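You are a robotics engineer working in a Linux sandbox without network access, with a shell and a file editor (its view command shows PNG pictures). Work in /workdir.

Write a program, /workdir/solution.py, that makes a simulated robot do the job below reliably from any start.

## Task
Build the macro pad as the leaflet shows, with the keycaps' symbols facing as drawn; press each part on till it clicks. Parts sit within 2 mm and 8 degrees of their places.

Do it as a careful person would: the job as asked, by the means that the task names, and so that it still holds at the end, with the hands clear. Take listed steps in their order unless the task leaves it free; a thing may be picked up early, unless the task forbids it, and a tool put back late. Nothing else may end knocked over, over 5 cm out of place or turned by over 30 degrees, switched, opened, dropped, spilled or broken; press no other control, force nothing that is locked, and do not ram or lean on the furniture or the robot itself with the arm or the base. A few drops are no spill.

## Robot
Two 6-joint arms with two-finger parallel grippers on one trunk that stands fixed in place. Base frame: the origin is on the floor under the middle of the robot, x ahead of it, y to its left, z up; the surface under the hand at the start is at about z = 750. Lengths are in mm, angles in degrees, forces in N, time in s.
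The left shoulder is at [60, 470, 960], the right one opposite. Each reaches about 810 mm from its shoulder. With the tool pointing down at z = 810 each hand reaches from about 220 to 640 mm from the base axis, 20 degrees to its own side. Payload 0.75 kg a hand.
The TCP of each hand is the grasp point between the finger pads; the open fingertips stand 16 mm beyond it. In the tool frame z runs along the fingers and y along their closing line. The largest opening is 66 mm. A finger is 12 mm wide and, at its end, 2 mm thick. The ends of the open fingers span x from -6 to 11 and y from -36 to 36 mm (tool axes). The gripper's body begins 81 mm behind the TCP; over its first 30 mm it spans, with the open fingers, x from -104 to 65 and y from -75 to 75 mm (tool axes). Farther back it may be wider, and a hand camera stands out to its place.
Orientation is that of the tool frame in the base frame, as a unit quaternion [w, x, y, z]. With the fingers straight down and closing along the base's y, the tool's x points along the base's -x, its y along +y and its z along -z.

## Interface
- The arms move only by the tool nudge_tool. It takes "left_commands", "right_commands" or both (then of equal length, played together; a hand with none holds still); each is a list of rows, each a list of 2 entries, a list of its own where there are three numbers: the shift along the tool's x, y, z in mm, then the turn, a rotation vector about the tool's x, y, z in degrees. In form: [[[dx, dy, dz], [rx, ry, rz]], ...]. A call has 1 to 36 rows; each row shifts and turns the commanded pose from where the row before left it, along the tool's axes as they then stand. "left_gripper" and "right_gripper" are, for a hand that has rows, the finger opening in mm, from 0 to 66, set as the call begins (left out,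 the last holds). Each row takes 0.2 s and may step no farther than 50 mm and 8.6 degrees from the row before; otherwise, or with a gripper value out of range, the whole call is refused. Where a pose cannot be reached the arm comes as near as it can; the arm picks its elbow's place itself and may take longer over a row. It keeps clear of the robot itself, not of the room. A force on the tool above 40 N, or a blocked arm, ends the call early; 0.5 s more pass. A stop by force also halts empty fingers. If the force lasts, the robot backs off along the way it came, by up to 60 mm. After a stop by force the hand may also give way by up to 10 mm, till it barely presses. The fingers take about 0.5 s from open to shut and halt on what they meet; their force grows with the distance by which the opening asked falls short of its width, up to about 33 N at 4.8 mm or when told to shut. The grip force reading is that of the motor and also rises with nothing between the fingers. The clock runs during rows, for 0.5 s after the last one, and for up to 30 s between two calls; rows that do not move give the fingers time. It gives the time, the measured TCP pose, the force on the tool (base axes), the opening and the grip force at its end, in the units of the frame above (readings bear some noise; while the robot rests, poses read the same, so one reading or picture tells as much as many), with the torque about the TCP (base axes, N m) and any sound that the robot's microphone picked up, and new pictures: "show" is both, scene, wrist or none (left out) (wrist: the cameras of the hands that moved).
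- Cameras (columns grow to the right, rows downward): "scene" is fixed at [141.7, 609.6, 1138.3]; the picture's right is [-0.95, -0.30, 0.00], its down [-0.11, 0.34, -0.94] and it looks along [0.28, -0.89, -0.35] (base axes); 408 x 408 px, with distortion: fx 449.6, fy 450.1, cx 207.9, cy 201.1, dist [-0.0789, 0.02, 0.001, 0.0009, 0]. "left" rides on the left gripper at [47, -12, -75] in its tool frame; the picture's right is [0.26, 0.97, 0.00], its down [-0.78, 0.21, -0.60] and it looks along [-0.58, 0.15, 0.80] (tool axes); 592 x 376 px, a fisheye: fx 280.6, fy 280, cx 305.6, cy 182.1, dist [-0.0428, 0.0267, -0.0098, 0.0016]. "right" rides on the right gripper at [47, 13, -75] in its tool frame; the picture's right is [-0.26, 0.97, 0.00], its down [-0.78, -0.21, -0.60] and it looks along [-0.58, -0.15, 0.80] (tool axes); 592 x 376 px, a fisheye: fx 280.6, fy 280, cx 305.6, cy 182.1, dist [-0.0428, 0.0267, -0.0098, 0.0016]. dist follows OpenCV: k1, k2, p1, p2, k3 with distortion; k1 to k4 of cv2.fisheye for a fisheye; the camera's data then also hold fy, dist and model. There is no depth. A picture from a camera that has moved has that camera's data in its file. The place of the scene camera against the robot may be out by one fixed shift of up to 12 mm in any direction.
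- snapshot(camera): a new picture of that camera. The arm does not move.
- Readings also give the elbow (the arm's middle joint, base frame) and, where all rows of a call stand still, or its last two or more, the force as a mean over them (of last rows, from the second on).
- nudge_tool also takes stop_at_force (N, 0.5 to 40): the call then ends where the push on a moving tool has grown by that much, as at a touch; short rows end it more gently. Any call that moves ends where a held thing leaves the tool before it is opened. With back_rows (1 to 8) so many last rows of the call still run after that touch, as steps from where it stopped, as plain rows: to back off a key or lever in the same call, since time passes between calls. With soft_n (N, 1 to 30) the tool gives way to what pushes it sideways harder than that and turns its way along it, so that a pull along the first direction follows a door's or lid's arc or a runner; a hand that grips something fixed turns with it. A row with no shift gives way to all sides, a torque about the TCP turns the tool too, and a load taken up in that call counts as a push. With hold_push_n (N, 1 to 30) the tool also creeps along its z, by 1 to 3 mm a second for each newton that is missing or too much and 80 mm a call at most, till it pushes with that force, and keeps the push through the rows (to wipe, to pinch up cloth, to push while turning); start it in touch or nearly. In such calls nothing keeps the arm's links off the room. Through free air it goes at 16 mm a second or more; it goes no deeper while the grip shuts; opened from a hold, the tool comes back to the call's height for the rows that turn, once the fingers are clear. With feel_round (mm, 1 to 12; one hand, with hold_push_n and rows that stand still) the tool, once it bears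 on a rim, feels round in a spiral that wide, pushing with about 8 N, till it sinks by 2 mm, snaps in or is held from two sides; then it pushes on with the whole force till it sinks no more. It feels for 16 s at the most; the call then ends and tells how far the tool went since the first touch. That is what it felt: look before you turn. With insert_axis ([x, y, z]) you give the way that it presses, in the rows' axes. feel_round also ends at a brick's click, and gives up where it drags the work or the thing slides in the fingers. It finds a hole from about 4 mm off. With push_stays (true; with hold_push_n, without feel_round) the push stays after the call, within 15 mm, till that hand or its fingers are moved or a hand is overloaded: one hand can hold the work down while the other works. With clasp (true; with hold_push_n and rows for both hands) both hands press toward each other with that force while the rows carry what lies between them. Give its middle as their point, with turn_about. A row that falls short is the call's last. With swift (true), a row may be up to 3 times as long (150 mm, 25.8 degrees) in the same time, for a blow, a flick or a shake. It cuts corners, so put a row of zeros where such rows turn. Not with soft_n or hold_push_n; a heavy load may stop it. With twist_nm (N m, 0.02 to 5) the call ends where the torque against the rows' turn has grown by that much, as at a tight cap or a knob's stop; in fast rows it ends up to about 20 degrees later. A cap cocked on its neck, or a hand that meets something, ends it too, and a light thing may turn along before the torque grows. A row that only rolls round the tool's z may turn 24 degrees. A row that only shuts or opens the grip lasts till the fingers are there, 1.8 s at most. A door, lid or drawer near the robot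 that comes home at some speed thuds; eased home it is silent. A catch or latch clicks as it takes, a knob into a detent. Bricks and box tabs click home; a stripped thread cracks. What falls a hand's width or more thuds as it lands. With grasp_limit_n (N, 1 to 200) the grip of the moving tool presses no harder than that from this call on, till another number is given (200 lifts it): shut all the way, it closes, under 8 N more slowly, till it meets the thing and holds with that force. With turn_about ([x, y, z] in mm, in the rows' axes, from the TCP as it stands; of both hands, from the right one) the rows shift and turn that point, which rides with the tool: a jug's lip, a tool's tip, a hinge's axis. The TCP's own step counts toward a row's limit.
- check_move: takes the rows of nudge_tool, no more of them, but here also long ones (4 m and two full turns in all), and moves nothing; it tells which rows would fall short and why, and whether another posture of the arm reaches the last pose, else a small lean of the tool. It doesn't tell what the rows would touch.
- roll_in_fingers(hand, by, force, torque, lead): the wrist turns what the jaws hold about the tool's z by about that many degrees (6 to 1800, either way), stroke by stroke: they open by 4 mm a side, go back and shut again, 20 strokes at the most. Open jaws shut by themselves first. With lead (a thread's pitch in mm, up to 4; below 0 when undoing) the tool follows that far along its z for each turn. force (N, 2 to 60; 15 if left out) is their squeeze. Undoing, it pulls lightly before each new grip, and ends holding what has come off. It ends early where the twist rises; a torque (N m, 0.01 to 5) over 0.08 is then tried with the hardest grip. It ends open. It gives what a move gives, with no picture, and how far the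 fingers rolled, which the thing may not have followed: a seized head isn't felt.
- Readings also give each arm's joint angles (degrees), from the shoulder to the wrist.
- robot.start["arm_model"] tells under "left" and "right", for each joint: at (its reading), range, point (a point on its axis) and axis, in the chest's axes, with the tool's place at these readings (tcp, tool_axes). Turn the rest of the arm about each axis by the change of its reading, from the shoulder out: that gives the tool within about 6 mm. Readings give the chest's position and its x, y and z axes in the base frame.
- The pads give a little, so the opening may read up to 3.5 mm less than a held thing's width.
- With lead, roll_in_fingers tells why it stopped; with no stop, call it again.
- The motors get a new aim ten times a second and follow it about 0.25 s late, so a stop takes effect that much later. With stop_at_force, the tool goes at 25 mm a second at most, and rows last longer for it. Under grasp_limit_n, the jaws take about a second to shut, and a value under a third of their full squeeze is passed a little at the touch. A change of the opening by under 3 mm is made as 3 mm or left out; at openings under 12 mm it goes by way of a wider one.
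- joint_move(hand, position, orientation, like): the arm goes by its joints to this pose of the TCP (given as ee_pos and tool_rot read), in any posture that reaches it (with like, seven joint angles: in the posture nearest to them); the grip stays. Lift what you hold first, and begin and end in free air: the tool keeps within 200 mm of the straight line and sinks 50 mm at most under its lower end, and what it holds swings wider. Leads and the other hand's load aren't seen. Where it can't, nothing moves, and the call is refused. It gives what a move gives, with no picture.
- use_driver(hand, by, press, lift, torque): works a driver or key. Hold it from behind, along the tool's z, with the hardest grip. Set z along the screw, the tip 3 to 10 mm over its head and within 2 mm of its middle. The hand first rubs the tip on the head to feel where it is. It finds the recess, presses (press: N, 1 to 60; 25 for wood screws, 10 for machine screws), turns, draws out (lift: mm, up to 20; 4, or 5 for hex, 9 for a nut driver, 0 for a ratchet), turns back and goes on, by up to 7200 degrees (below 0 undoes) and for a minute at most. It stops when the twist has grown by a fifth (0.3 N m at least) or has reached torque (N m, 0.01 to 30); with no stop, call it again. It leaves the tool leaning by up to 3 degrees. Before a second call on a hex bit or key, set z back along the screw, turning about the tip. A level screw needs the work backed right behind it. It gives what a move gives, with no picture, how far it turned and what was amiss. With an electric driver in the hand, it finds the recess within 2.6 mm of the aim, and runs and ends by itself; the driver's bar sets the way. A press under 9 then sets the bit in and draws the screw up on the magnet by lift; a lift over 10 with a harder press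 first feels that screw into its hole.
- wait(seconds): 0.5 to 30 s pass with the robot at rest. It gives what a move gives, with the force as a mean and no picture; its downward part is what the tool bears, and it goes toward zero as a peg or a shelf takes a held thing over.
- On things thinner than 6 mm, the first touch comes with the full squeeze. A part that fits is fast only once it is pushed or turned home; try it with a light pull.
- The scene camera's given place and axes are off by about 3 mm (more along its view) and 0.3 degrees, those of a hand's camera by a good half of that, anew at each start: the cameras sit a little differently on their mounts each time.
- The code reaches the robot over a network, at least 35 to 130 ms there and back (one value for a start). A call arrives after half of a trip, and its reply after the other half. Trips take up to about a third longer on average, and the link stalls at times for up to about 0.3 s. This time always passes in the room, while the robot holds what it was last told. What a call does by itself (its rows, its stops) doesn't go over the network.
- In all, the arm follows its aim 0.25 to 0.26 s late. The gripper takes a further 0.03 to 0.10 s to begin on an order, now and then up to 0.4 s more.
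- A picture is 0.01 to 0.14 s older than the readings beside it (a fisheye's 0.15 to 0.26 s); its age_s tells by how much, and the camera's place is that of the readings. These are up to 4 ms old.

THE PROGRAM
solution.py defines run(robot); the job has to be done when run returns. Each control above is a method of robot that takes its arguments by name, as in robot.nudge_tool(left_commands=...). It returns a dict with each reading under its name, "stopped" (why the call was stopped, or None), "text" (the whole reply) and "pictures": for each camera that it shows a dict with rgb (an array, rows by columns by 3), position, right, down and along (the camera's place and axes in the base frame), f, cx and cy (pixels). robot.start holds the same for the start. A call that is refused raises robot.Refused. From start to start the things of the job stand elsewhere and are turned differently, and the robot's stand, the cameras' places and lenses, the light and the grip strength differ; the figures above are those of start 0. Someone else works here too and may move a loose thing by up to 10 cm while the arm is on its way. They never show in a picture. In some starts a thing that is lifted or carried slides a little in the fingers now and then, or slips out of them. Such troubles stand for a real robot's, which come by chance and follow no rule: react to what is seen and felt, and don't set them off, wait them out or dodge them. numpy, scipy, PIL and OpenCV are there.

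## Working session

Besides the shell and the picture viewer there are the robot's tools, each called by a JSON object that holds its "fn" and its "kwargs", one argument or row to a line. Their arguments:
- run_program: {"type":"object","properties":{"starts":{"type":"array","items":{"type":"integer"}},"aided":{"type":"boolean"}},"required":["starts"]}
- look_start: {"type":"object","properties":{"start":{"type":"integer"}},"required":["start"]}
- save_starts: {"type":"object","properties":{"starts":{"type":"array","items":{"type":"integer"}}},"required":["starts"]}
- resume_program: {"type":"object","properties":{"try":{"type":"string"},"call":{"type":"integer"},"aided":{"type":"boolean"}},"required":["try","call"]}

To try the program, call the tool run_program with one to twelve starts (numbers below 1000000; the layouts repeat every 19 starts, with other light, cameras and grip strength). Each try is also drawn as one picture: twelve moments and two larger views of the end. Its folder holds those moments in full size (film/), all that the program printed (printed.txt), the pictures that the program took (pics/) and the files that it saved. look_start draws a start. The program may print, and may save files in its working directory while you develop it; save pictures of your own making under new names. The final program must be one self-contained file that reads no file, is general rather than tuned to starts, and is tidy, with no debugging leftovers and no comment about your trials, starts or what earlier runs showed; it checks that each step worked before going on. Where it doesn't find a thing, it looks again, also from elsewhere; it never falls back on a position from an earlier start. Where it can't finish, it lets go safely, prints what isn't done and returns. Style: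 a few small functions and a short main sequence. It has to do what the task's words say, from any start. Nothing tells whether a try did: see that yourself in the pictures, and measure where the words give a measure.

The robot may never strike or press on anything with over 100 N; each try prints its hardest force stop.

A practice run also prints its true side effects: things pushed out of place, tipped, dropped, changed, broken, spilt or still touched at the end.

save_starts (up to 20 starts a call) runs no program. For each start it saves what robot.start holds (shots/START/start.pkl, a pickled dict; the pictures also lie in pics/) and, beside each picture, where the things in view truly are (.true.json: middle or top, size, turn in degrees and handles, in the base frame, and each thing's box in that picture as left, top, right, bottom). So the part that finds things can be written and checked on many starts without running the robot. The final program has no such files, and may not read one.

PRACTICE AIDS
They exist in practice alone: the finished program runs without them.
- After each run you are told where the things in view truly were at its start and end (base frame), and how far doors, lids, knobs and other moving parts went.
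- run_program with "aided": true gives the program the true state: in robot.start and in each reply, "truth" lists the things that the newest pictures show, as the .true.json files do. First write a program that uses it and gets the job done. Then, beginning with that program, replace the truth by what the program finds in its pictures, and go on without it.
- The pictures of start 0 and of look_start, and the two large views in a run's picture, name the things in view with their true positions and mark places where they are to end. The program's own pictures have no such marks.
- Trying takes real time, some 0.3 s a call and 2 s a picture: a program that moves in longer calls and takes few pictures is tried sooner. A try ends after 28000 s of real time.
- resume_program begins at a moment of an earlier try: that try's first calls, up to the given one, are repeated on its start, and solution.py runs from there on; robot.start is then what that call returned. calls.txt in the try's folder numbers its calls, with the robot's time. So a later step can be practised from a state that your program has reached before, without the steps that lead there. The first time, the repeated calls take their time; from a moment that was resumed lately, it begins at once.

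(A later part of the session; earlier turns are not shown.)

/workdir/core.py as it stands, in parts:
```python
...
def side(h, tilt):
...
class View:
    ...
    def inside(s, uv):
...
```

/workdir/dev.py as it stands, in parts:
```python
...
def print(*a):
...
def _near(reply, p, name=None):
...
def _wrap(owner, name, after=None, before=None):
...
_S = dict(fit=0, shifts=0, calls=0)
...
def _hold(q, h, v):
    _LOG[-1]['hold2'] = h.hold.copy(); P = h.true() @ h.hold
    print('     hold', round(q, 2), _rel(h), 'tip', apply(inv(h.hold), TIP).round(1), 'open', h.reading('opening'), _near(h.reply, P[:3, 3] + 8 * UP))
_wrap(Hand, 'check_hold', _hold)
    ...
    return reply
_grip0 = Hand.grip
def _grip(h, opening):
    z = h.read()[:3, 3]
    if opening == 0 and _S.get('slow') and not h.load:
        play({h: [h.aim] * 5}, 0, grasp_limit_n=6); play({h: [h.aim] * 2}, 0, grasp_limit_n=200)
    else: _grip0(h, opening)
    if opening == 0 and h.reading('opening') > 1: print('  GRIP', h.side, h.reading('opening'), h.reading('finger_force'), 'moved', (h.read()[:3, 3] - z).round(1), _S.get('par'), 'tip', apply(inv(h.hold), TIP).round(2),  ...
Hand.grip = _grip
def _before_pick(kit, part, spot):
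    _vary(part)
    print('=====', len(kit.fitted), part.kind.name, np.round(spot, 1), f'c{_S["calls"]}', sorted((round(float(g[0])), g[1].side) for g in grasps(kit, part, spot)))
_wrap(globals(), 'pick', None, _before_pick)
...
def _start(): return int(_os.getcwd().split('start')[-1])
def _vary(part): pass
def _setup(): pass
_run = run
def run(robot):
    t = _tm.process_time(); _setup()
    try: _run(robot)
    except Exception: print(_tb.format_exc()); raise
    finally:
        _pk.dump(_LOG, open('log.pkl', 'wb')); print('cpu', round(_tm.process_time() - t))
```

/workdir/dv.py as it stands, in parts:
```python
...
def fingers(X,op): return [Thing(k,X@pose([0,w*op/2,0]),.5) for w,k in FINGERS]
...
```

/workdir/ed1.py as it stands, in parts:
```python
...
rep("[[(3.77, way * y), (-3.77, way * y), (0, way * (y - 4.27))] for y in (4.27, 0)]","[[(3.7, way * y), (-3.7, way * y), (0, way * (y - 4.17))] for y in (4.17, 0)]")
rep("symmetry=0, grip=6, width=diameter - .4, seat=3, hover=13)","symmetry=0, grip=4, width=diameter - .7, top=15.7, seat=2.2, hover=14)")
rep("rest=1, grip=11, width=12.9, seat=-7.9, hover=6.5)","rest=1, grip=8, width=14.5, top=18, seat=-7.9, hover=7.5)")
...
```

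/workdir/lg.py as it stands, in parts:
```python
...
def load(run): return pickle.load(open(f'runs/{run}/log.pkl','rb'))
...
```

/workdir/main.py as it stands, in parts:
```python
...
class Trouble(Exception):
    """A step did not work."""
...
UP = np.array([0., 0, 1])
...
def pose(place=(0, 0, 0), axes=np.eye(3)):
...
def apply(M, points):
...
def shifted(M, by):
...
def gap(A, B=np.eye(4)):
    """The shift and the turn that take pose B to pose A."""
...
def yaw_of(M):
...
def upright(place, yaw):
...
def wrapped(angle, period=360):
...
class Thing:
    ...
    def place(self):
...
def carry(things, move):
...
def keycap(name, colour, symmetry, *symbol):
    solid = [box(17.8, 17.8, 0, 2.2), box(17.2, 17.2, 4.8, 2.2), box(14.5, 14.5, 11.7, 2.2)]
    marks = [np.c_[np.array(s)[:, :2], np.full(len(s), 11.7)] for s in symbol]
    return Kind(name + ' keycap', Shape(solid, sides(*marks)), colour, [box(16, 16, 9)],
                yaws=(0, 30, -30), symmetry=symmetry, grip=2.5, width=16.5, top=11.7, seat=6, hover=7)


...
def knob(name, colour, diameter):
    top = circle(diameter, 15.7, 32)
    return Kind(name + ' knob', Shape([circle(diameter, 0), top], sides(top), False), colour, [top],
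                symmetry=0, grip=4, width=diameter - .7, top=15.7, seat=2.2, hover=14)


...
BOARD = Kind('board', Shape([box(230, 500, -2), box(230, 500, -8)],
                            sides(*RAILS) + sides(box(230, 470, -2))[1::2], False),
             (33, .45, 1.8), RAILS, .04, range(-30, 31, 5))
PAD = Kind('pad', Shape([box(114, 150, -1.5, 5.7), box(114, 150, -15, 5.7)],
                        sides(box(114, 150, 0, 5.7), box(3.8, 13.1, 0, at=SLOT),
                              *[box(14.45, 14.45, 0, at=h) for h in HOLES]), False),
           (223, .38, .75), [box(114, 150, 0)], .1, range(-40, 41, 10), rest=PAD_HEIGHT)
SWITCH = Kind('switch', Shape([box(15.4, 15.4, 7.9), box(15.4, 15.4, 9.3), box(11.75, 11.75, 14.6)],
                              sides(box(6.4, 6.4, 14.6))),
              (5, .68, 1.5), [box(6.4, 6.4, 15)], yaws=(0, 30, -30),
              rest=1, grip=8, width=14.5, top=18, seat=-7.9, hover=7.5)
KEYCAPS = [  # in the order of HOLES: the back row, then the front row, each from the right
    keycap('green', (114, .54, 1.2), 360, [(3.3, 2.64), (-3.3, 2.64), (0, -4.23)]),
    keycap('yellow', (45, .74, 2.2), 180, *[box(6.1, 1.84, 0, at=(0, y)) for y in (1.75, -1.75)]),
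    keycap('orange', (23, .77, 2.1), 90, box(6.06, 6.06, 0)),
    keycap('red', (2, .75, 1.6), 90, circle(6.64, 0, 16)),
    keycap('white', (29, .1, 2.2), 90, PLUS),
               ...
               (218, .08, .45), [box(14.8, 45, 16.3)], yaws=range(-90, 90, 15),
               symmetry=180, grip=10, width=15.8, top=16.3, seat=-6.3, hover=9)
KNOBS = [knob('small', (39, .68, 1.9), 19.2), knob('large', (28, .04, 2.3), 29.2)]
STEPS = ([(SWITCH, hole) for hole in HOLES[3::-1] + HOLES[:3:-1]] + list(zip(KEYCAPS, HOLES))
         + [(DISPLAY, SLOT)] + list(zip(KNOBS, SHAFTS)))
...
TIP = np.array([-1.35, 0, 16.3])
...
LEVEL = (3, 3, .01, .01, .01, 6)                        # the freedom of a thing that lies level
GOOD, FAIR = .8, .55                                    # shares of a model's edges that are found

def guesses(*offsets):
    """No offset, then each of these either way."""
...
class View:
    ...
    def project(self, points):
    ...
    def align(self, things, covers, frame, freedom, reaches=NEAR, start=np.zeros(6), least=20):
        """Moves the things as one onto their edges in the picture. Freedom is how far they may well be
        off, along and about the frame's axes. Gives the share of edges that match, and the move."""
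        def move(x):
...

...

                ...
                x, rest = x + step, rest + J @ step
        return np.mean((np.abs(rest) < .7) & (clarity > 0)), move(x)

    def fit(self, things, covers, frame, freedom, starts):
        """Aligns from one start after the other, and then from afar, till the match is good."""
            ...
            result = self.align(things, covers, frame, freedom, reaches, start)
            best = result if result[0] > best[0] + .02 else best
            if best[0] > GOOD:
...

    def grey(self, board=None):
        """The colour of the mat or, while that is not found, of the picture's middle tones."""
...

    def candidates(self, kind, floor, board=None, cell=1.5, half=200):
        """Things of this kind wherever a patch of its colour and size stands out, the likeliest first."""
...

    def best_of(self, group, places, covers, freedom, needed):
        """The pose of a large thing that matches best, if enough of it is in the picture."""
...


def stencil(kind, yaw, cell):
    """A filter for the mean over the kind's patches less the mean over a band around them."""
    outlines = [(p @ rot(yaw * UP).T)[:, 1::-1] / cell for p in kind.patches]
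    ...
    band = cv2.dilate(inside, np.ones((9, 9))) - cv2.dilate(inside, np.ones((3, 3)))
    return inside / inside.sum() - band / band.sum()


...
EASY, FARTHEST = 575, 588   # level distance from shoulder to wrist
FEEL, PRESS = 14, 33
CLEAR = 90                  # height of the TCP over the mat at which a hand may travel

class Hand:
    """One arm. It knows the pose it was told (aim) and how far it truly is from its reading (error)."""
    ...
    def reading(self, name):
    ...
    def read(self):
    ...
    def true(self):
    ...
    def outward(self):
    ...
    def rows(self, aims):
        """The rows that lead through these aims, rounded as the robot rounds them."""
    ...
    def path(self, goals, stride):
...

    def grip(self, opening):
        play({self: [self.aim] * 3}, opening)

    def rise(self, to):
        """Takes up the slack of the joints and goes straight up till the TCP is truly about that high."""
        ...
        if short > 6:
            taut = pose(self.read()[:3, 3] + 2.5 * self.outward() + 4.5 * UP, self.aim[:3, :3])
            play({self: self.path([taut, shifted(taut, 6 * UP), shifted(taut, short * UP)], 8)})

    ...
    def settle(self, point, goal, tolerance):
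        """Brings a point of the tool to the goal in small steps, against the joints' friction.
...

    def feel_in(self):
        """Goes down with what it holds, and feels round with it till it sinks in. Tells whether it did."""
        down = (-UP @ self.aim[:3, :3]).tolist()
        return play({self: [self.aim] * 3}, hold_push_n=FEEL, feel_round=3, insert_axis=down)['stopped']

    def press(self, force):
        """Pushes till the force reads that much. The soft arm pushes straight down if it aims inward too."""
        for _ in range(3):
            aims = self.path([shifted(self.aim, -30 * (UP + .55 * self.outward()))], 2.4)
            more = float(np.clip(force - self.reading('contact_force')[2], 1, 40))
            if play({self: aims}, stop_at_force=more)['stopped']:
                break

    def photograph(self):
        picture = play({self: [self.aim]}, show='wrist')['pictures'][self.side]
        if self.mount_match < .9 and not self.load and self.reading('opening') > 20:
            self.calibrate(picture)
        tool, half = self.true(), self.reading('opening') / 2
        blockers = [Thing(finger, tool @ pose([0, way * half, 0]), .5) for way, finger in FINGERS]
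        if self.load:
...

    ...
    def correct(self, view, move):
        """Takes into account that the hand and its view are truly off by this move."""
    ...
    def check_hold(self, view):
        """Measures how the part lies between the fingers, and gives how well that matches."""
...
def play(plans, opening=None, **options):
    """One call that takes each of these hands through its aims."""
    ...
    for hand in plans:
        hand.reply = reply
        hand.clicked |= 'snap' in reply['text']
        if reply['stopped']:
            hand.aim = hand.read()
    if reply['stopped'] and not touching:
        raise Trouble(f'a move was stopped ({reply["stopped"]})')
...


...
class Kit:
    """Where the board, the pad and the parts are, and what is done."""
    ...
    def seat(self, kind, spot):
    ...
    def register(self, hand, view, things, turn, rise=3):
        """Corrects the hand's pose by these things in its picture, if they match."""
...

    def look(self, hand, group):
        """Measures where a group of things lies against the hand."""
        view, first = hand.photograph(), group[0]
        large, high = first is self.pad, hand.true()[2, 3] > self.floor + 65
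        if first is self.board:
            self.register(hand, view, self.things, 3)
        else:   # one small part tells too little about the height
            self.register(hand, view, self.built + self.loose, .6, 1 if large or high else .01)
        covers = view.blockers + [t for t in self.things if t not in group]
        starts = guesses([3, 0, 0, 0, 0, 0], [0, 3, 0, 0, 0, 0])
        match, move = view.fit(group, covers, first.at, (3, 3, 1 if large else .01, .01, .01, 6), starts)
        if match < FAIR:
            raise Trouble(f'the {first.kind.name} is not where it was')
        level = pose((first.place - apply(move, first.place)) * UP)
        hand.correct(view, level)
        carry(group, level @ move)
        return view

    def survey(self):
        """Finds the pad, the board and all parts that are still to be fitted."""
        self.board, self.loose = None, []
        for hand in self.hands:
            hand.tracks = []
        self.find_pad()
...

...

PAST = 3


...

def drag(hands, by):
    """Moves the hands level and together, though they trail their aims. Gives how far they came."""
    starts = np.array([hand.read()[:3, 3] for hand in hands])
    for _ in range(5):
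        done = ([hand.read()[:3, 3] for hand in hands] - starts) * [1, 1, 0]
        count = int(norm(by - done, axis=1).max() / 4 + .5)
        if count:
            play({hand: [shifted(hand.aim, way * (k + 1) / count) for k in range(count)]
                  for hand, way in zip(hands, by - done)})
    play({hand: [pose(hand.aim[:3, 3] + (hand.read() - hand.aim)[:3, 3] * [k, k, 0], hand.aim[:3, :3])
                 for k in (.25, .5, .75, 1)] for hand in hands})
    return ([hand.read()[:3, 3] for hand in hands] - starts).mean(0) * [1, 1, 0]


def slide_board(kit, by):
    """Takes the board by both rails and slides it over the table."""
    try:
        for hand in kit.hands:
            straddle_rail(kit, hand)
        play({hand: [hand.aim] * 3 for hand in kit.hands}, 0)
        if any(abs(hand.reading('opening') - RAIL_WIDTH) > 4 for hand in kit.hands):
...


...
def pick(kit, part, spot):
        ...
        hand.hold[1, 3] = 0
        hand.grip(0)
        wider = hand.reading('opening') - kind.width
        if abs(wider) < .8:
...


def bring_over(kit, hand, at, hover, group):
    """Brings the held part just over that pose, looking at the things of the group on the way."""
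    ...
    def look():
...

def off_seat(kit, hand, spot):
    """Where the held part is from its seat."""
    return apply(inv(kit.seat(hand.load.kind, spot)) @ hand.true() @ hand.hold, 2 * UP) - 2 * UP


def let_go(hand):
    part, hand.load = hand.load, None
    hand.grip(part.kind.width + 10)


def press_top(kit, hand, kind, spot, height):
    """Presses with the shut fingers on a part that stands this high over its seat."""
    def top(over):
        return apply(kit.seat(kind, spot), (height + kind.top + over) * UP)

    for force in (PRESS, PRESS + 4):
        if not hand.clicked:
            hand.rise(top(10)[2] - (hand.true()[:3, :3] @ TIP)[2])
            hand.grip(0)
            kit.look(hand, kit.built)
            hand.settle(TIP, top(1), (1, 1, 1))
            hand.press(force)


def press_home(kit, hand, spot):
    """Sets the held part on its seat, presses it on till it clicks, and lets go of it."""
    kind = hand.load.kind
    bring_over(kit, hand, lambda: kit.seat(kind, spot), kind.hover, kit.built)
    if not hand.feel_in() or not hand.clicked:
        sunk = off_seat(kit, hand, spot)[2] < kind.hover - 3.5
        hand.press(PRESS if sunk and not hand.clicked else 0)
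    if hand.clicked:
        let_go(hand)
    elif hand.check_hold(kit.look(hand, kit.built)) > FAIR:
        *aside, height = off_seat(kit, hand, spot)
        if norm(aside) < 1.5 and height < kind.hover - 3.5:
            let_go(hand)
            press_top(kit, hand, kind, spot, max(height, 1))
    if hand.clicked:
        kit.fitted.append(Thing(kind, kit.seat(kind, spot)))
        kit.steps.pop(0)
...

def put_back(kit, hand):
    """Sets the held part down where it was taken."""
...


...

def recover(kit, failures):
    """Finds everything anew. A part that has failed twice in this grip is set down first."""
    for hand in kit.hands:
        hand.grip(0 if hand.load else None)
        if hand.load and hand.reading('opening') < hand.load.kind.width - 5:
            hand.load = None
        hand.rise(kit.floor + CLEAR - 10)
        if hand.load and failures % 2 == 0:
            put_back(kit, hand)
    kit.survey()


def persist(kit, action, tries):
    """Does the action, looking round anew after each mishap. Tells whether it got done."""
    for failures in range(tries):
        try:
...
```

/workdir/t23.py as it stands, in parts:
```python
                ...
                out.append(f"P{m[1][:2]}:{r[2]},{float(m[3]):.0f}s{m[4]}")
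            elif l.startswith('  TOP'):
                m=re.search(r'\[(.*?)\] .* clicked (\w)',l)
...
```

```bash
cd /workdir && cp main.py main_v3.py && cat > ed2.py <<'E'
s=open('main.py').read()
def rep(a,b):
    global s
    assert s.count(a)==1,(s.count(a),a)
    s=s.replace(a,b)
def between(a,b,new):
    global s
    i=s.index(a);j=s.index(b,i);s=s[:i]+new+s[j:]
rep("rest=1, grip=8, width=14.5, top=18","rest=1, grip=10.4, width=13.2, top=18")
rep("grip=2.5, width=16.5,","grip=2.5, width=16.8,")
rep("width=diameter - .7","width=diameter - .4")
rep("grip=10, width=15.8,","grip=10, width=16.1,")
# vision
rep("""        return np.mean((np.abs(rest) < .7) & (clarity > 0)), move(x)
""","""        allowed = np.maximum(.7, 100 / norm(points - self.at[:3, 3], axis=1))
        return np.mean((np.abs(rest) < allowed) & (clarity > 0)), move(x)
""")
rep("best = result if result[0] > best[0] + .02 else best","best = result if result[0] > best[0] + .08 else best")
between("    def candidates(self","    def best_of",'''    def colour_map(self, kind, centre, board, cell, half):
        """A level grid of places for the kind's foot, and how much its colour shows over each."""
        places = centre + cell * np.mgrid[-half:half, -half:half, 0:1].transpose(1, 2, 3, 0)[:, :, 0]
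        uv = self.project(places + kind.patches[0][0, 2] * UP)
        flat = cv2.remap(self.rgb / self.grey(board), uv.astype(np.float32), None, cv2.INTER_LINEAR)
        hue, saturation, value = cv2.split(cv2.cvtColor(flat + 1e-3, cv2.COLOR_RGB2HSV))
        h, s, v = kind.colour
        return places, np.exp(-.5 * ((wrapped(hue - h) * s / 6) ** 2 + ((saturation - s) / .16) ** 2
                                     + (np.log(value / v) / .45) ** 2))

    def candidates(self, kind, floor, board=None, cell=1.5):
        """Things of this kind wherever a patch of its colour and size stands out, the likeliest first."""
        z = floor + kind.rest
        centre = np.r_[self.at[:2, 3] + self.at[:2, 2] * (self.at[2, 3] - z) / 2, z]
        places, alike = self.colour_map(kind, centre, board, cell, 200)
        found = []
        for yaw in kind.yaws:
            score = stands_out(alike, kind, yaw, cell)
            peaks = (score == cv2.dilate(score, np.ones((9, 9)))) & (score > kind.contrast)
            found += [(s, upright(p, yaw)) for s, p in zip(score[peaks], places[peaks])]
        return [Thing(kind, at) for _, at in sorted(found, key=lambda f: -f[0])]

    def colour_offset(self, part, board, cell=.5):
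        """The shift, in the part's axes, to where its colour shows best close by."""
        places, alike = self.colour_map(part.kind, part.place, board, cell, 50)
        score = stands_out(alike, part.kind, yaw_of(part.at), cell)
        score[norm(places - part.place, axis=2) > 8] = -1
        return np.r_[apply(inv(part.at), places.reshape(-1, 3)[score.argmax()]), 0, 0, 0]

''')
rep('''def stencil(kind, yaw, cell):
    """A filter for the mean over the kind's patches less the mean over a band around them."""''','''def stands_out(alike, kind, yaw, cell):
    """For each place, the mean over the kind's patches less the mean over a band around them."""''')
rep("    return inside / inside.sum() - band / band.sum()","    return cv2.filter2D(alike, -1, inside / inside.sum() - band / band.sum(), borderType=cv2.BORDER_CONSTANT)")
# hand
rep("FEEL, PRESS = 14, 33\n","GENTLE, FIRM = 15, 200      # limits of the grip, N\nFEEL, PRESS = 22, 33        # pushes, N\n")
between("    def grip(self","    def rise",'''    def grip(self, opening, force=FIRM):
        play({self: [self.aim] * 3}, opening, grasp_limit_n=force)

    def beside(self, by):
        """The aim that lies this far from where the arm has got to."""
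        return pose(self.read()[:3, 3] + by, self.aim[:3, :3])

    def relax(self):
        """Ends a push, after which the aim is not known, by aiming at where the arm is."""
        self.aim = self.read()
        self.take(self.robot.joint_move(hand=self.side, position=self.reading('ee_pos'),
                                        orientation=self.reading('tool_rot'), like=self.reading('joint angles')))

    def take(self, reply):
        self.reply = reply
        self.clicked |= 'snap' in reply['text']
        if reply['stopped']:
            self.aim = self.read()

''')
rep("taut = pose(self.read()[:3, 3] + 2.5 * self.outward() + 4.5 * UP, self.aim[:3, :3])","taut = self.beside(2.5 * self.outward() + 4.5 * UP)")
between("    def feel_in(self","    def photograph",'''    def feel_in(self):
        """Goes down with what it holds, feels round with it till it sinks in, and pushes it on."""
        self.grip(0)
        down = (-UP @ self.aim[:3, :3]).tolist()
        if not play({self: [self.aim] * 3}, hold_push_n=FEEL, feel_round=3, insert_axis=down)['stopped']:
            self.relax()

    def press(self):
        """Pushes down harder and harder till something clicks. The soft arm would push outward too,
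        so it aims inward and gives way to the force from the side."""
        for _ in range(14):
            force = np.array(self.reading('contact_force'))
            if self.clicked or force[2] > PRESS:
                break
            step = force * [.2, .2, 0] - 6 * (UP + .4 * self.outward())
            play({self: self.path([shifted(self.aim, step)], 4)}, stop_at_force=float(min(PRESS + 4 - force[2], 40)))
        self.relax()

''')
rep('''        hand.reply = reply
        hand.clicked |= 'snap' in reply['text']
        if reply['stopped']:
            hand.aim = hand.read()
''','''        hand.take(reply)
''')
# look
between("    def look(self, hand, group)","    def survey",'''    def look(self, hand, group):
        """Measures where a group of things lies against the hand, if it is about where it was."""
        view, first = hand.photograph(), group[0]
        high = hand.true()[2, 3] > self.floor + 65
        if first is self.board:
            self.register(hand, view, self.things, 3)
        else:   # one small part tells too little about the height
            self.register(hand, view, self.built + self.loose, .6, 1 if first is self.pad or high else .01)
        covers = view.blockers + [t for t in self.things if t not in group]
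        starts = guesses([3, 0, 0, 0, 0, 0], [0, 3, 0, 0, 0, 0])
        if first.kind in [SWITCH] + KEYCAPS:
            starts = [view.colour_offset(first, self.board)]
        rise = 1 if first.kind in (PAD, SWITCH) else .01
        match, move = view.fit(group, covers, first.at, (3, 3, rise, .01, .01, 6), starts)
        if match < (FAIR if high or first is self.pad else POOR):
            raise Trouble(f'the {first.kind.name} is not where it was')
        if match > FAIR:
            level = pose((first.place - apply(move, first.place)) * UP)
            hand.correct(view, level)
            carry(group, level @ move)
        return view

''')
rep("GOOD, FAIR = .8, .55                                    #","GOOD, FAIR, POOR = .8, .55, .3                          #")
rep("PAST = 3\n","PAST = 1\n")
between("def drag(","def slide_board",'''def drag(hands, by):
    """Moves the hands level and together, though they trail their aims. Gives how far they came."""
    def done():
        return ([hand.read()[:3, 3] for hand in hands] - starts) * [1, 1, 0]

    starts = np.array([hand.read()[:3, 3] for hand in hands])
    # An arm that pushes outward would also bear down, and jam the board on the table.
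    play({hand: [hand.beside(4 * (hand.outward() @ by) / norm(by) * UP)] * 2 for hand in hands})
    for _ in range(5):
        count = int(norm(by - done(), axis=1).max() / 4 + .5)
        if count:
            play({hand: [shifted(hand.aim, way * (k + 1) / count) for k in range(count)]
                  for hand, way in zip(hands, by - done())})
    play({hand: [hand.beside(0)] * 2 for hand in hands})
    return done().mean(0)


''')
rep("        play({hand: [hand.aim] * 3 for hand in kit.hands}, 0)","        play({hand: [hand.aim] * 3 for hand in kit.hands}, 0, grasp_limit_n=FIRM)")
rep("""        hand.grip(0)
        wider =""","""        hand.grip(0, GENTLE)
        wider =""")
between("def off_seat(","def put_back",'''def off_seat(kit, hand, spot):
    """Where the held part is from its seat."""
    return apply(inv(kit.seat(hand.load.kind, spot)) @ hand.true() @ hand.hold, 2 * UP) - 2 * UP


def engaged(kit, hand, spot):
    """Whether the held part is seen to be in its hole or on its pin."""
    if hand.check_hold(kit.look(hand, kit.built)) < FAIR:
        return False
    *aside, height = off_seat(kit, hand, spot)
    return norm(aside) < 2 and height < hand.load.kind.hover - 3.5


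def let_go(hand):
    part, hand.load = hand.load, None
    hand.grip(part.kind.width + 10)


def press_top(kit, hand, spot):
    """Lets go of the part on its seat, and presses on its top with the shut fingers."""
    def top(over):
        return apply(kit.seat(kind, spot), (height + kind.top + over) * UP)

    kind, height = hand.load.kind, max(off_seat(kit, hand, spot)[2], 1)
    let_go(hand)
    for _ in range(3):
        if not hand.clicked:
            hand.rise(top(10)[2] - (hand.true()[:3, :3] @ TIP)[2])
            hand.grip(0)
            kit.look(hand, kit.built)
            hand.settle(TIP, top(1), (1, 1, 1))
            hand.press()


def press_home(kit, hand, spot):
    """Sets the held part on its seat, presses it on till it clicks, and lets go of it."""
    kind = hand.load.kind
    bring_over(kit, hand, lambda: kit.seat(kind, spot), kind.hover, kit.built)
    hand.feel_in()
    if not hand.clicked and engaged(kit, hand, spot):
        hand.press()
        if not hand.clicked and kind not in KEYCAPS and engaged(kit, hand, spot):
            press_top(kit, hand, spot)
    if not hand.clicked:
        raise Trouble(f'the {kind.name} did not click')
    kit.fitted.append(Thing(kind, kit.seat(kind, spot)))
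    kit.steps.pop(0)
    if hand.load:
        let_go(hand)
    hand.rise(kit.floor + CLEAR - 10)


''')
between("def recover(","def persist",'''def recover(kit, failures):
    """Finds everything anew, unless a held part is yet to be tried again. One that keeps failing is set down."""
    for hand in kit.hands:
        if hand.load:
            hand.grip(0, GENTLE)
            if hand.reading('opening') < hand.load.kind.width - 5:
                hand.load = None
        hand.rise(kit.floor + CLEAR - 10)
        if hand.load and failures % 4 == 0:
            put_back(kit, hand)
    if failures % 2 == 0 or not any(hand.load for hand in kit.hands):
        kit.survey()


''')
open('main.py','w').write(s)
E
python ed2.py && python - <<'E'
s=open('/workdir/dev.py').read()
i=s.index("_grip0 = Hand.grip");j=s.index("def _before_pick")
s=s[:i]+'''_grip0 = Hand.grip
def _grip(h, opening, force=FIRM):
    z = h.read()[:3, 3]
    _grip0(h, opening, GENTLE if force != FIRM else FIRM)
    if opening == 0 and h.reading('opening') > 1 and not h.load: print('  GRIP', h.side, h.reading('opening'), h.reading('finger_force'), 'moved', (h.read()[:3, 3] - z).round(1), _S.get('par'), 'tip', apply(inv(h.hold), TIP).round(2), _near(h.reply, (h.true() @ h.hold)[:3, 3] + 8 * UP))
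    elif opening == 0 and h.load: print('  SQUEEZE', h.reading('opening'), h.reading('finger_force'))
Hand.grip = _grip
def _relax(r, h):
    _S['calls'] += 1; print('  RELAX', gap(h.read(), h.aim).round(1), h.reading('contact_force'), h.reply['stopped'])
_wrap(Hand, 'relax', _relax)
'''+s[j:]
s=s.replace("""'tip', apply(inv(h.hold), TIP).round(1), 'open', h.reading('opening'),""","""'tip', apply(inv(h.hold), TIP).round(1), 'open', h.reading('opening'), 'tool', gap(h.true(), _S['kit'].pad.at @ pose(axes=h.lean))[3:].round(1),""")
open('/workdir/dev.py','w').write(s)
open('/workdir/var.py','w').write('''def _vary(part):
    global PAST, GENTLE
    PAST = _rd.choice([0, 1.5]); GENTLE = _rd.choice([10, 15, 20])
    _S['par'] = (PAST, GENTLE)
_persist0 = persist
def persist(kit, action, tries):
    if action is do_step and max(h.reply['clock'] for h in kit.hands) > 1700: print('Trouble: out of time'); return False
    ok = _persist0(kit, action, min(tries, 3))
    if not ok and action is do_step and _S.setdefault('skips', 0) < 2:
        _S['skips'] += 1; print('SKIP'); _persist0(kit, clear_hands, 1)
        kind, spot = kit.steps[0]; kit.steps[:] = [s for s in kit.steps if s[1] != spot or (kind is not SWITCH and s[0] is not kind)]
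        return _persist0(kit, Kit.survey, 1)
    return ok
''')
E
cat main.py dev.py var.py > solution.py && python -c "import solution" && python - <<'E'
import sys; sys.path.insert(0,'/workdir')
from lg import *
L=load('028_start41')
for i in (62,63,64):
    v,W,X=view(L[i],False);P=min([t for t in W if t.kind is SWITCH],key=lambda t:norm(t.place-apply(X,TIP)));B=[t for t in W if t.kind is BOARD][0]
    o=v.colour_offset(P,B);m,mv=v.fit([P],v.blockers,P.at,(3,3,1,.01,.01,6),[o]);print(o,m,gap(mv@P.at,P.at),len(v.candidates(SWITCH,W[0].place[2]-17.8,B)))
E
```

```text
[0.49 0.51 0.   0.   0.   0.  ] 0.8478260869565217 [ 0.08  0.46 -1.43  0.    0.    0.48] 15
[ 0.  0. -0.  0.  0.  0.] 0.7391304347826086 [-0.26  0.04 -1.27  0.   -0.   -0.88] 15
[ 2.51 -0.45  0.    0.    0.    0.  ] 0.8260869565217391 [ 2.26 -0.23 -2.   -0.    0.    0.71] 15
```

```bash
cd /workdir && cat > var2.py <<'E'
def _setup():
    STEPS[:] = STEPS[16:] + STEPS[:1]
E
cat main.py dev.py var.py var2.py > solution.py
```

```text
(no output)
```

{"fn": "run_program", "kwargs": {
  "starts": [25,35,39,32],
  "aided": true
}}

```text
start 25: the program ran to its end; ended at 334 s after 241 calls; force stops 0; side effects: none; picture: runs/032_start25/film.png
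truly, at the start (base frame, mm): key switch middle [435.0, 76.0, 768.0], turned -90.0 degrees; key switch middle [435.0, 41.0, 768.0], turned -90.0 degrees; key switch middle [435.0, 6.0, 768.0], turned -90.0 degrees; key switch middle [435.0, -29.0, 768.0], turned -90.0 degrees; key switch middle [375.0, 76.0, 768.0], turned -90.0 degrees; key switch middle [375.0, 41.0, 768.0], turned -90.0 degrees; key switch middle [375.0, 6.0, 768.0], turned -90.0 degrees; key switch middle [375.0, -29.0, 768.0], turned -90.0 degrees; red keycap middle [387.0, -351.0, 764.0], turned -90.0 degrees; orange keycap middle [447.0, -253.0, 764.0], turned -90.0 degrees; yellow keycap middle [327.0, -302.0, 764.0], turned -90.0 degrees; green keycap middle [447.0, -351.0, 764.0], turned -90.0 degrees; teal keycap middle [447.0, -302.0, 764.0], turned -90.0 degrees; blue keycap middle [327.0, -253.0, 764.0], turned -90.0 degrees; purple keycap middle [387.0, -302.0, 764.0], turned -90.0 degrees; white keycap middle [387.0, -253.0, 764.0], turned -90.0 degrees
truly, at the end (base frame, mm): key switch middle [435.0, 76.0, 768.0], turned -90.0 degrees; key switch middle [435.0, 41.0, 768.0], turned -90.0 degrees; key switch middle [435.0, 6.0, 768.0], turned -91.0 degrees; key switch middle [432.0, -12.0, 769.0], turned 89.0 degrees; key switch middle [375.0, 76.0, 768.0], turned -90.0 degrees; key switch middle [375.0, 41.0, 768.0], turned -90.0 degrees; key switch middle [375.0, 6.0, 768.0], turned -90.0 degrees; key switch middle [396.0, -86.0, 777.0], turned -89.0 degrees; red keycap middle [387.0, -350.0, 764.0], turned -90.0 degrees; orange keycap middle [447.0, -252.0, 764.0], turned -90.0 degrees; yellow keycap middle [327.0, -301.0, 764.0], turned -90.0 degrees; green keycap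 middle [447.0, -350.0, 764.0], turned -90.0 degrees; teal keycap middle [447.0, -301.0, 764.0], turned -90.0 degrees; blue keycap middle [327.0, -252.0, 764.0], turned -90.0 degrees; purple keycap middle [387.0, -301.0, 764.0], turned -90.0 degrees; white keycap middle [387.0, -252.0, 764.0], turned -90.0 degrees
Trouble: a move was stopped (stopped in row 8 (left hand): the held thing left the tool; the commanded pose is now the measured one) (step 3)
The macro pad is built. (step 4)

start 35: the program ran to its end; ended at 368 s after 246 calls; force stops 0; side effects: none; picture: runs/032_start35/film.png
truly, at the start (base frame, mm): key switch middle [435.0, 275.0, 768.0], turned -90.0 degrees; key switch middle [435.0, 240.0, 768.0], turned -90.0 degrees; key switch middle [435.0, 205.0, 768.0], turned -90.0 degrees; key switch middle [435.0, 170.0, 768.0], turned -90.0 degrees; key switch middle [375.0, 275.0, 768.0], turned -90.0 degrees; key switch middle [375.0, 240.0, 768.0], turned -90.0 degrees; key switch middle [375.0, 205.0, 768.0], turned -90.0 degrees; key switch middle [375.0, 170.0, 768.0], turned -90.0 degrees; red keycap middle [387.0, -151.0, 764.0], turned -90.0 degrees; orange keycap middle [447.0, -53.0, 764.0], turned -90.0 degrees; yellow keycap middle [327.0, -102.0, 764.0], turned -90.0 degrees; green keycap middle [447.0, -151.0, 764.0], turned -90.0 degrees; teal keycap middle [447.0, -102.0, 764.0], turned -90.0 degrees; blue keycap middle [327.0, -53.0, 764.0], turned -90.0 degrees; purple keycap middle [387.0, -102.0, 764.0], turned -90.0 degrees; white keycap middle [387.0, -53.0, 764.0], turned -90.0 degrees
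truly, at the end (base frame, mm): key switch middle [401.0, 111.0, 777.0], turned -90.0 degrees; key switch middle [375.0, 240.0, 768.0], turned -90.0 degrees; key switch middle [375.0, 205.0, 768.0], turned -90.0 degrees; key switch middle [375.0, 170.0, 768.0], turned -90.0 degrees; red keycap middle [387.0, -151.0, 764.0], turned -90.0 degrees; orange keycap middle [447.0, -53.0, 764.0], turned -90.0 degrees; yellow keycap middle [327.0, -102.0, 764.0], turned -90.0 degrees; green keycap middle [447.0, -151.0, 764.0], turned -90.0 degrees; teal keycap middle [447.0, -102.0, 764.0], turned -90.0 degrees; blue keycap middle [327.0, -53.0, 764.0], turned -90.0 degrees; purple keycap middle [387.0, -102.0, 764.0], turned -90.0 degrees; white keycap middle [387.0, -53.0, 764.0], turned -90.0 degrees; large knob middle [366.0, 12.0, 786.0], turned -91.0 degrees; small display middle [437.0, 83.0, 779.0], turned -90.0 degrees; microfibre cloth middle [382.0, 548.0, 753.0], its own corners [[279.0, 655.0, 753.0], [273.0, 451.0, 753.0], [479.0, 444.0, 753.0], [485.0, 649.0, 754.0]], 100% lying open; macro pad case middle [395.0, 59.0, 774.0], turned -90.0 degrees
Trouble: the small knob is not where it was (step 1)
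Trouble: the small knob is not where it was (step 1)
Trouble: the small knob is not where it was (step 1)
Trouble: the large knob is not where it was (step 1)
The macro pad is built. (step 3)

start 39: the program ran to its end; ended at 429 s after 321 calls; force stops 0; side effects: none; picture: runs/032_start39/film.png
truly, at the start (base frame, mm): key switch middle [585.0, 175.0, 768.0], turned -90.0 degrees; key switch middle [585.0, 140.0, 768.0], turned -90.0 degrees; key switch middle [585.0, 105.0, 768.0], turned -90.0 degrees; key switch middle [585.0, 70.0, 768.0], turned -90.0 degrees; key switch middle [525.0, 175.0, 768.0], turned -90.0 degrees; key switch middle [525.0, 140.0, 768.0], turned -90.0 degrees; key switch middle [525.0, 105.0, 768.0], turned -90.0 degrees; key switch middle [525.0, 70.0, 768.0], turned -90.0 degrees; red keycap middle [537.0, -251.0, 764.0], turned -90.0 degrees; orange keycap middle [597.0, -153.0, 764.0], turned -90.0 degrees; yellow keycap middle [477.0, -202.0, 764.0], turned -90.0 degrees; green keycap middle [597.0, -251.0, 764.0], turned -90.0 degrees; teal keycap middle [597.0, -202.0, 764.0], turned -90.0 degrees; blue keycap middle [477.0, -153.0, 764.0], turned -90.0 degrees; purple keycap middle [537.0, -202.0, 764.0], turned -90.0 degrees; white keycap middle [537.0, -153.0, 764.0], turned -90.0 degrees
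truly, at the end (base frame, mm): key switch middle [583.0, 174.0, 768.0], turned -90.0 degrees; key switch middle [548.0, 10.0, 777.0], turned -90.0 degrees; key switch middle [523.0, 104.0, 768.0], turned -90.0 degrees; key switch middle [523.0, 69.0, 768.0], turned -90.0 degrees; red keycap middle [533.0, -252.0, 764.0], turned -90.0 degrees; orange keycap middle [594.0, -155.0, 764.0], turned -90.0 degrees; yellow keycap middle [473.0, -203.0, 764.0], turned -90.0 degrees; green keycap middle [594.0, -252.0, 764.0], turned -90.0 degrees; teal keycap middle [594.0, -204.0, 764.0], turned -90.0 degrees; blue keycap middle [473.0, -154.0, 764.0], turned -90.0 degrees; purple keycap middle [533.0, -203.0, 764.0], turned -90.0 degrees; white keycap middle [533.0, -154.0, 764.0], turned -90.0 degrees; large knob middle [513.0, -89.0, 786.0], turned -88.0 degrees; small knob middle [564.0, -89.0, 786.0], turned -91.0 degrees; small display middle [584.0, -18.0, 779.0], turned -92.0 degrees; microfibre cloth middle [532.0, 448.0, 753.0], its own corners [[429.0, 555.0, 753.0], [423.0, 351.0, 753.0], [629.0, 344.0, 753.0], [635.0, 549.0, 754.0]], 100% lying open
Trouble: the large knob is not where it was (step 2)
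The macro pad is built. (step 4)

start 32: the program ran to its end; ended at 369 s after 228 calls; force stops 0; side effects: none; picture: runs/032_start32/film.png
truly, at the start (base frame, mm): key switch middle [585.0, 125.0, 768.0], turned -90.0 degrees; key switch middle [585.0, 90.0, 768.0], turned -90.0 degrees; key switch middle [585.0, 55.0, 768.0], turned -90.0 degrees; key switch middle [585.0, 20.0, 768.0], turned -90.0 degrees; key switch middle [525.0, 125.0, 768.0], turned -90.0 degrees; key switch middle [525.0, 90.0, 768.0], turned -90.0 degrees; key switch middle [525.0, 55.0, 768.0], turned -90.0 degrees; key switch middle [525.0, 20.0, 768.0], turned -90.0 degrees; red keycap middle [537.0, -301.0, 764.0], turned -90.0 degrees; orange keycap middle [597.0, -203.0, 764.0], turned -90.0 degrees; yellow keycap middle [477.0, -252.0, 764.0], turned -90.0 degrees; green keycap middle [597.0, -301.0, 764.0], turned -90.0 degrees; teal keycap middle [597.0, -252.0, 764.0], turned -90.0 degrees; blue keycap middle [477.0, -203.0, 764.0], turned -90.0 degrees; purple keycap middle [537.0, -252.0, 764.0], turned -90.0 degrees; white keycap middle [537.0, -203.0, 764.0], turned -90.0 degrees
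truly, at the end (base frame, mm): key switch middle [581.0, 126.0, 768.0], turned -90.0 degrees; key switch middle [581.0, 91.0, 768.0], turned -90.0 degrees; key switch middle [581.0, 57.0, 768.0], turned -90.0 degrees; key switch middle [581.0, 22.0, 768.0], turned -90.0 degrees; key switch middle [545.0, -38.0, 777.0], turned -90.0 degrees; key switch middle [521.0, 92.0, 768.0], turned -90.0 degrees; key switch middle [521.0, 57.0, 768.0], turned -90.0 degrees; key switch middle [521.0, 22.0, 768.0], turned -90.0 degrees; red keycap middle [534.0, -299.0, 764.0], turned -90.0 degrees; orange keycap middle [593.0, -201.0, 764.0], turned -90.0 degrees; yellow keycap middle [473.0, -250.0, 764.0], turned -90.0 degrees; green keycap middle [594.0, -299.0, 764.0], turned -90.0 degrees; teal keycap middle [593.0, -250.0, 764.0], turned -90.0 degrees; blue keycap middle [472.0, -201.0, 764.0], turned -90.0 degrees; purple keycap middle [533.0, -251.0, 764.0], turned -90.0 degrees; white keycap middle [532.0, -202.0, 764.0], turned -90.0 degrees
The macro pad is built. (step 4)
```

```bash
cd /workdir; sed -i "s/elif l.startswith('  TOP'):/elif l.startswith('  SQUEEZE'): out.append('S'+l.split()[1])\n            elif l.startswith('  TOP'):/" t23.py; python t23.py '032_*' '' 250; sed -n '/===== 3/,/Trouble/p' runs/032_start25/dev.txt | cut -c1-200 | head -12; grep -h RELAX runs/032*/dev.txt | head; grep -B3 "not where" runs/032*/dev.txt | grep look | cut -c1-200
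```

```text
25 0 dis Gr16.2(0,15)z9.6 S16.0 [-0.2,0.7,8.5 p-0 r3 y0 z10] Pfe:2.,18sF [-0.9,-0.3,1.8 p-2 r2 y1 z10] P30:1.6,1sF P22:1.2,1sF P17:0.2,1sT
25 1 sma Gr18.9(0,15)z3.5 S18.5 [0.3,-0.4,14.1 p-10 r1 y3 z5] Pfe:-5.8,4sT
25 2 lar Gr28.9(1.5,10)z3.5 S28.6 [-0.5,0.3,14.5 p-3 r-7 y2 z5] Pfe:-4.8,4sT
25 3 swi Gl13.1(1.5,20)z10.9 !LEFT S0.0
25 3 swi Gl13.3(1.5,15)z10.5 S12.8 [-0.2,0.1,7.6 p-1 r-1 y-1 z10] Pfe:-0.8,5sT
32 0 dis Gr16.0(1.5,15)z9.8 S16.0 [-0.3,-0.3,7.9 p1 r1 y1 z11] Pfe:-0.3,14sT
32 1 sma Gr18.6(1.5,20)z4.6 S18.2 [0.3,0.1,13.4 p2 r2 y1 z4] Pfe:-0.1,8sT
32 2 lar Gr28.9(1.5,10)z4.4 S28.1 [-0.2,-0.4,14.3 p4 r0 y1 z5] Pfe:-1.5,10sT
32 3 swi Gl13.3(1.5,15)z10.6 S12.9 [-0.3,-0.4,6.4 p-1 r1 y0 z10] Pfe:0.7,3sT
35 0 dis Gl16.3(0,15)z10.2 S15.8 [-0.3,0.3,9.3 p-5 r4 y-0 z10] Pfe:1.2,12sT
35 1 sma !t was
35 1 sma !t was
35 1 sma !t was
35 1 lar !t was
35 1 lar Gl28.6(0,15)z3.8 S28.4 [0.4,0.0,13.6 p-0 r1 y1 z3] Pfe:-3.4,4sT
35 2 swi Gl14.1(1.5,15)z11.2 Gl13.2(1.5,15)z11.0 S12.8 [-0.2,0.0,6.7 p1 r-0 y-1 z11] Pfe:-0.8,4sT
39 0 dis Gr16.3(1.5,10)z9.8 S15.9 [-0.4,0.6,7.8 p0 r3 y2 z10] Pfe:0.,11sT
39 1 sma Gr18.9(1.5,10)z4.3 S18.4 [-0.0,0.1,13.6 p1 r-1 y2 z4] Pfe:-4.6,10sT
39 2 lar !t was
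39 2 lar Gl29.2(0,10)z3.6 S28.5 [0.7,-1.0,14.8 p-4 r-4 y1 z3] Pfe:-2.9,6sT
39 3 swi Gl13.1(1.5,20)z10.9 S12.9 [-0.4,-0.2,7.9 p-1 r-0 y-2 z11] Pfe:-0.7,5sT
===== 3 switch [ 6.  52.1] c172 [(566, 'left')]
  look#30 c175 t=239 [0.78, 0.96] err [ 6.  -3.5 -2.2 -0.  -3.2 -2.8] switch [442.6 -30.1 758.2] -2.6 tip [-3.5 -0.1 78.9]
  look#31 c177 t=242 [0.89, 0.99] err [ 5.4 -3.6 -2.4  0.2 -3.4 -2.9] switch [442.6 -30.  758.2] -1.6 tip [ 0.2 -2.  31. ]
     settle 4 [ 0.22  0.2  -0.67] lag [-0.3  0.3 -6.5]
  look#32 c182 t=246 [0.9, 0.94] err [ 5.6 -3.4 -1.5  0.2 -3.3 -2.9] switch [442.5 -30.1 758.2] -1.5 tip [-0.  -1.5 11.7]
     settle 1 [ 0.25 -0.36 -0.43] lag [-0.1 -0.  -6. ]
  look#33 c184 t=248 [0.87, 0.9] err [ 5.6 -3.4 -1.3  0.5 -3.6 -3. ] switch [442.6 -30.  758.2] -1.8 tip [-0.2 -1.3 10.9]
  GRIP left 13.1 19.7 moved [-0.3 -0.9  0.4] (1.5, 20) tip [-0.11 -1.27 10.9 ] key switch [434.0, -29.0, 768.0] yaw -90.0 tilt 0
Trouble: a move was stopped (stopped in row 8 (left hand): the held thing left the tool; the commanded pose is now the measured one)
===== 3 switch [ 6.  52.1] c205 [(559, 'left')]
  look#41 c207 t=290 [0.78, 0.96] err [ 0.6 -1.2 -2.9  0.3 -2.2 -1.9] switch [376.6 -26.8 757.9] -0.8 tip [ 0.3 -0.6 77.4]
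  look#42 c209 t=292 [0.8, 0.94] err [ 0.2 -0.9 -2.7  1.1 -1.8 -2.3] switch [376.7 -27.  757.9] -0.9 tip [ 2.3 -3.1 32.5]
  RELAX [-0.2 -0.1  0.1 -0.1 -0.2 -0.1] [-0.9, -0.7, 6.7] None
  RELAX [-0.2  0.   0.   0.1  0.1  0. ] [-1.8, -3.2, 9.7] None
runs/032_start35/dev.txt-  look#14 c45 t=86 [0.75, 0.53] err [ 0.6  1.3 -0.7 -1.7  1.9  4.7] small knob [307.1 208.3 754.1] 3.5 tip [ 0.6  0.1 72.5]
runs/032_start35/dev.txt-  look#23 c67 t=126 [0.7, 0.47] err [ 1.2  3.   1.8 -2.4  2.7  4.5] small knob [306.7 209.3 754.8] -1.0 tip [ 3.2  2.7 73.7]
runs/032_start35/dev.txt-  look#32 c89 t=166 [0.59, 0.5] err [ 1.2  3.4  1.  -2.4  2.7  4.4] small knob [306.6 209.2 754.8] -0.9 tip [ 4.   2.8 72.7]
runs/032_start35/dev.txt-  look#41 c111 t=206 [0.5, 0.5] err [ 0.1 -1.2  2.5 -1.4  2.5  4.4] large knob [305.2 263.6 754.7] -0.7 tip [ 0.1 -1.3 75. ]
runs/032_start39/dev.txt-  look#30 c132 t=209 [0.44, 0.41] err [ 0.9 -1.1 -0.6  1.4 -0.5 -4.2] large knob [393.3 161.4 754.9] -3.7 tip [-1.9  0.2 77.7]
```

```bash
cd /workdir && sed -n 183,188p runs/032_start25/calls.txt | tr '\n' ';'; cat > probe.py <<'E'

def run(robot):
    np.set_printoptions(suppress=True, precision=1, linewidth=200)
    h = Hand(robot, 'left')
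    h.aim = shifted(h.read(), [-.1, 0, -6])
    def rep(tag, r):
        p = h.read()[:3, 3]
        T = [t for t in r.get('truth') or [] if 'switch' in t['name']]
        t = min(T, key=lambda t: norm(np.array(t['centre']) - p)) if T else None
        print(tag, round(r['clock'], 1), p, h.reading('opening'), h.reading('finger_force'), t and (t['centre'], t['yaw'], t['tilt']), r['stopped'] and 'STOP')
    def mv(by, stride, **k):
        r = robot.nudge_tool(left_commands=h.rows(h.path([shifted(h.aim, by)], stride)), **k); h.take(r)
        return r
    h.grip(0, 9)
    taut = h.beside(2.5 * h.outward() + 4.5 * UP)
    rep('lift', play({h: h.path([taut, shifted(taut, 6 * UP)], 8)}, show='wrist'))
    for k in range(5): rep('up', mv([0, 0, 12], 8, show='wrist'))
    for k in range(3): rep('side', mv([0, 60 * (-1) ** (k + 1), 0], 30, show='wrist'))
E
cat main.py probe.py > solution.py
```

```text
183 247.4 s nudge_tool;184 248.2 s nudge_tool;185 250.1 s nudge_tool;186 252.7 s nudge_tool;187 253.9 s nudge_tool;188 255.5 s nudge_tool;
```

{"fn": "resume_program", "kwargs": {
  "try": "032_start25",
  "call": 184,
  "aided": true
}}

```text
start 25: the program ran to its end; ended at 260 s after 10 calls; force stops 0; side effects: pad switch3 is still touched; picture: runs/033_start25/film.png
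truly, at the start (base frame, mm): key switch middle [435.0, 76.0, 768.0], turned -90.0 degrees; key switch middle [435.0, 41.0, 768.0], turned -90.0 degrees; key switch middle [435.0, 6.0, 768.0], turned -90.0 degrees; key switch middle [435.0, -29.0, 768.0], turned -90.0 degrees; key switch middle [375.0, 76.0, 768.0], turned -90.0 degrees; key switch middle [375.0, 41.0, 768.0], turned -90.0 degrees; key switch middle [375.0, 6.0, 768.0], turned -90.0 degrees; key switch middle [375.0, -29.0, 768.0], turned -90.0 degrees; red keycap middle [387.0, -351.0, 764.0], turned -90.0 degrees; orange keycap middle [447.0, -253.0, 764.0], turned -90.0 degrees; yellow keycap middle [327.0, -302.0, 764.0], turned -90.0 degrees; green keycap middle [447.0, -351.0, 764.0], turned -90.0 degrees; teal keycap middle [447.0, -302.0, 764.0], turned -90.0 degrees; blue keycap middle [327.0, -253.0, 764.0], turned -90.0 degrees; purple keycap middle [387.0, -302.0, 764.0], turned -90.0 degrees; white keycap middle [387.0, -253.0, 764.0], turned -90.0 degrees
truly, at the end (base frame, mm): key switch middle [435.0, 76.0, 768.0], turned -90.0 degrees; key switch middle [435.0, 41.0, 768.0], turned -90.0 degrees; key switch middle [435.0, 6.0, 768.0], turned -90.0 degrees; key switch middle [434.0, -94.0, 842.0], turned -90.0 degrees; key switch middle [375.0, 76.0, 768.0], turned -90.0 degrees; key switch middle [375.0, 41.0, 768.0], turned -90.0 degrees; key switch middle [375.0, 6.0, 768.0], turned -90.0 degrees; key switch middle [375.0, -29.0, 768.0], turned -90.0 degrees; red keycap middle [387.0, -350.0, 764.0], turned -90.0 degrees; orange keycap middle [447.0, -252.0, 764.0], turned -90.0 degrees; yellow keycap middle [327.0, -301.0, 764.0], turned -90.0 degrees; green keycap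 middle [447.0, -350.0, 764.0], turned -90.0 degrees; teal keycap middle [447.0, -301.0, 764.0], turned -90.0 degrees; blue keycap middle [327.0, -252.0, 764.0], turned -90.0 degrees; purple keycap middle [387.0, -301.0, 764.0], turned -90.0 degrees; white keycap middle [387.0, -252.0, 764.0], turned -90.0 degrees
lift 251.4 [436.  -20.9 789.4] 13.4 7.6 ([434.0, -28.0, 772.0], -90.0, 1) None
up 252.4 [434.7 -19.5 792.6] 13.4 7.7 ([432.0, -27.0, 775.0], -90.0, 2) None
up 253.4 [434.7 -19.9 804.4] 13.4 7.8 ([432.0, -27.0, 785.0], -90.0, 3) None
up 254.6 [434.7 -19.8 816.6] 13.4 7.5 ([432.0, -27.0, 798.0], -90.0, 3) None
up 255.6 [435.  -20.2 829.1] 13.4 8.0 ([433.0, -27.0, 810.0], -90.0, 3) None
up 256.6 [435.  -19.8 840. ] 13.4 7.7 ([432.0, -27.0, 821.0], -90.0, 3) None
side 257.8 [437.7 -82.4 861.3] 13.4 7.4 ([435.0, -92.0, 843.0], -90.0, 1) None
side 258.9 [439.2 -21.  844. ] 13.4 7.4 ([437.0, -29.0, 825.0], -90.0, 3) None
side 259.9 [436.6 -84.4 861.1] 13.4 7.6 ([434.0, -94.0, 843.0], -90.0, 1) None
```

```bash
cd /workdir && sed -i 's/h.grip(0, 9)/h.grip(0, 20)/' probe.py && cat main.py probe.py > solution.py
```

```text
(no output)
```

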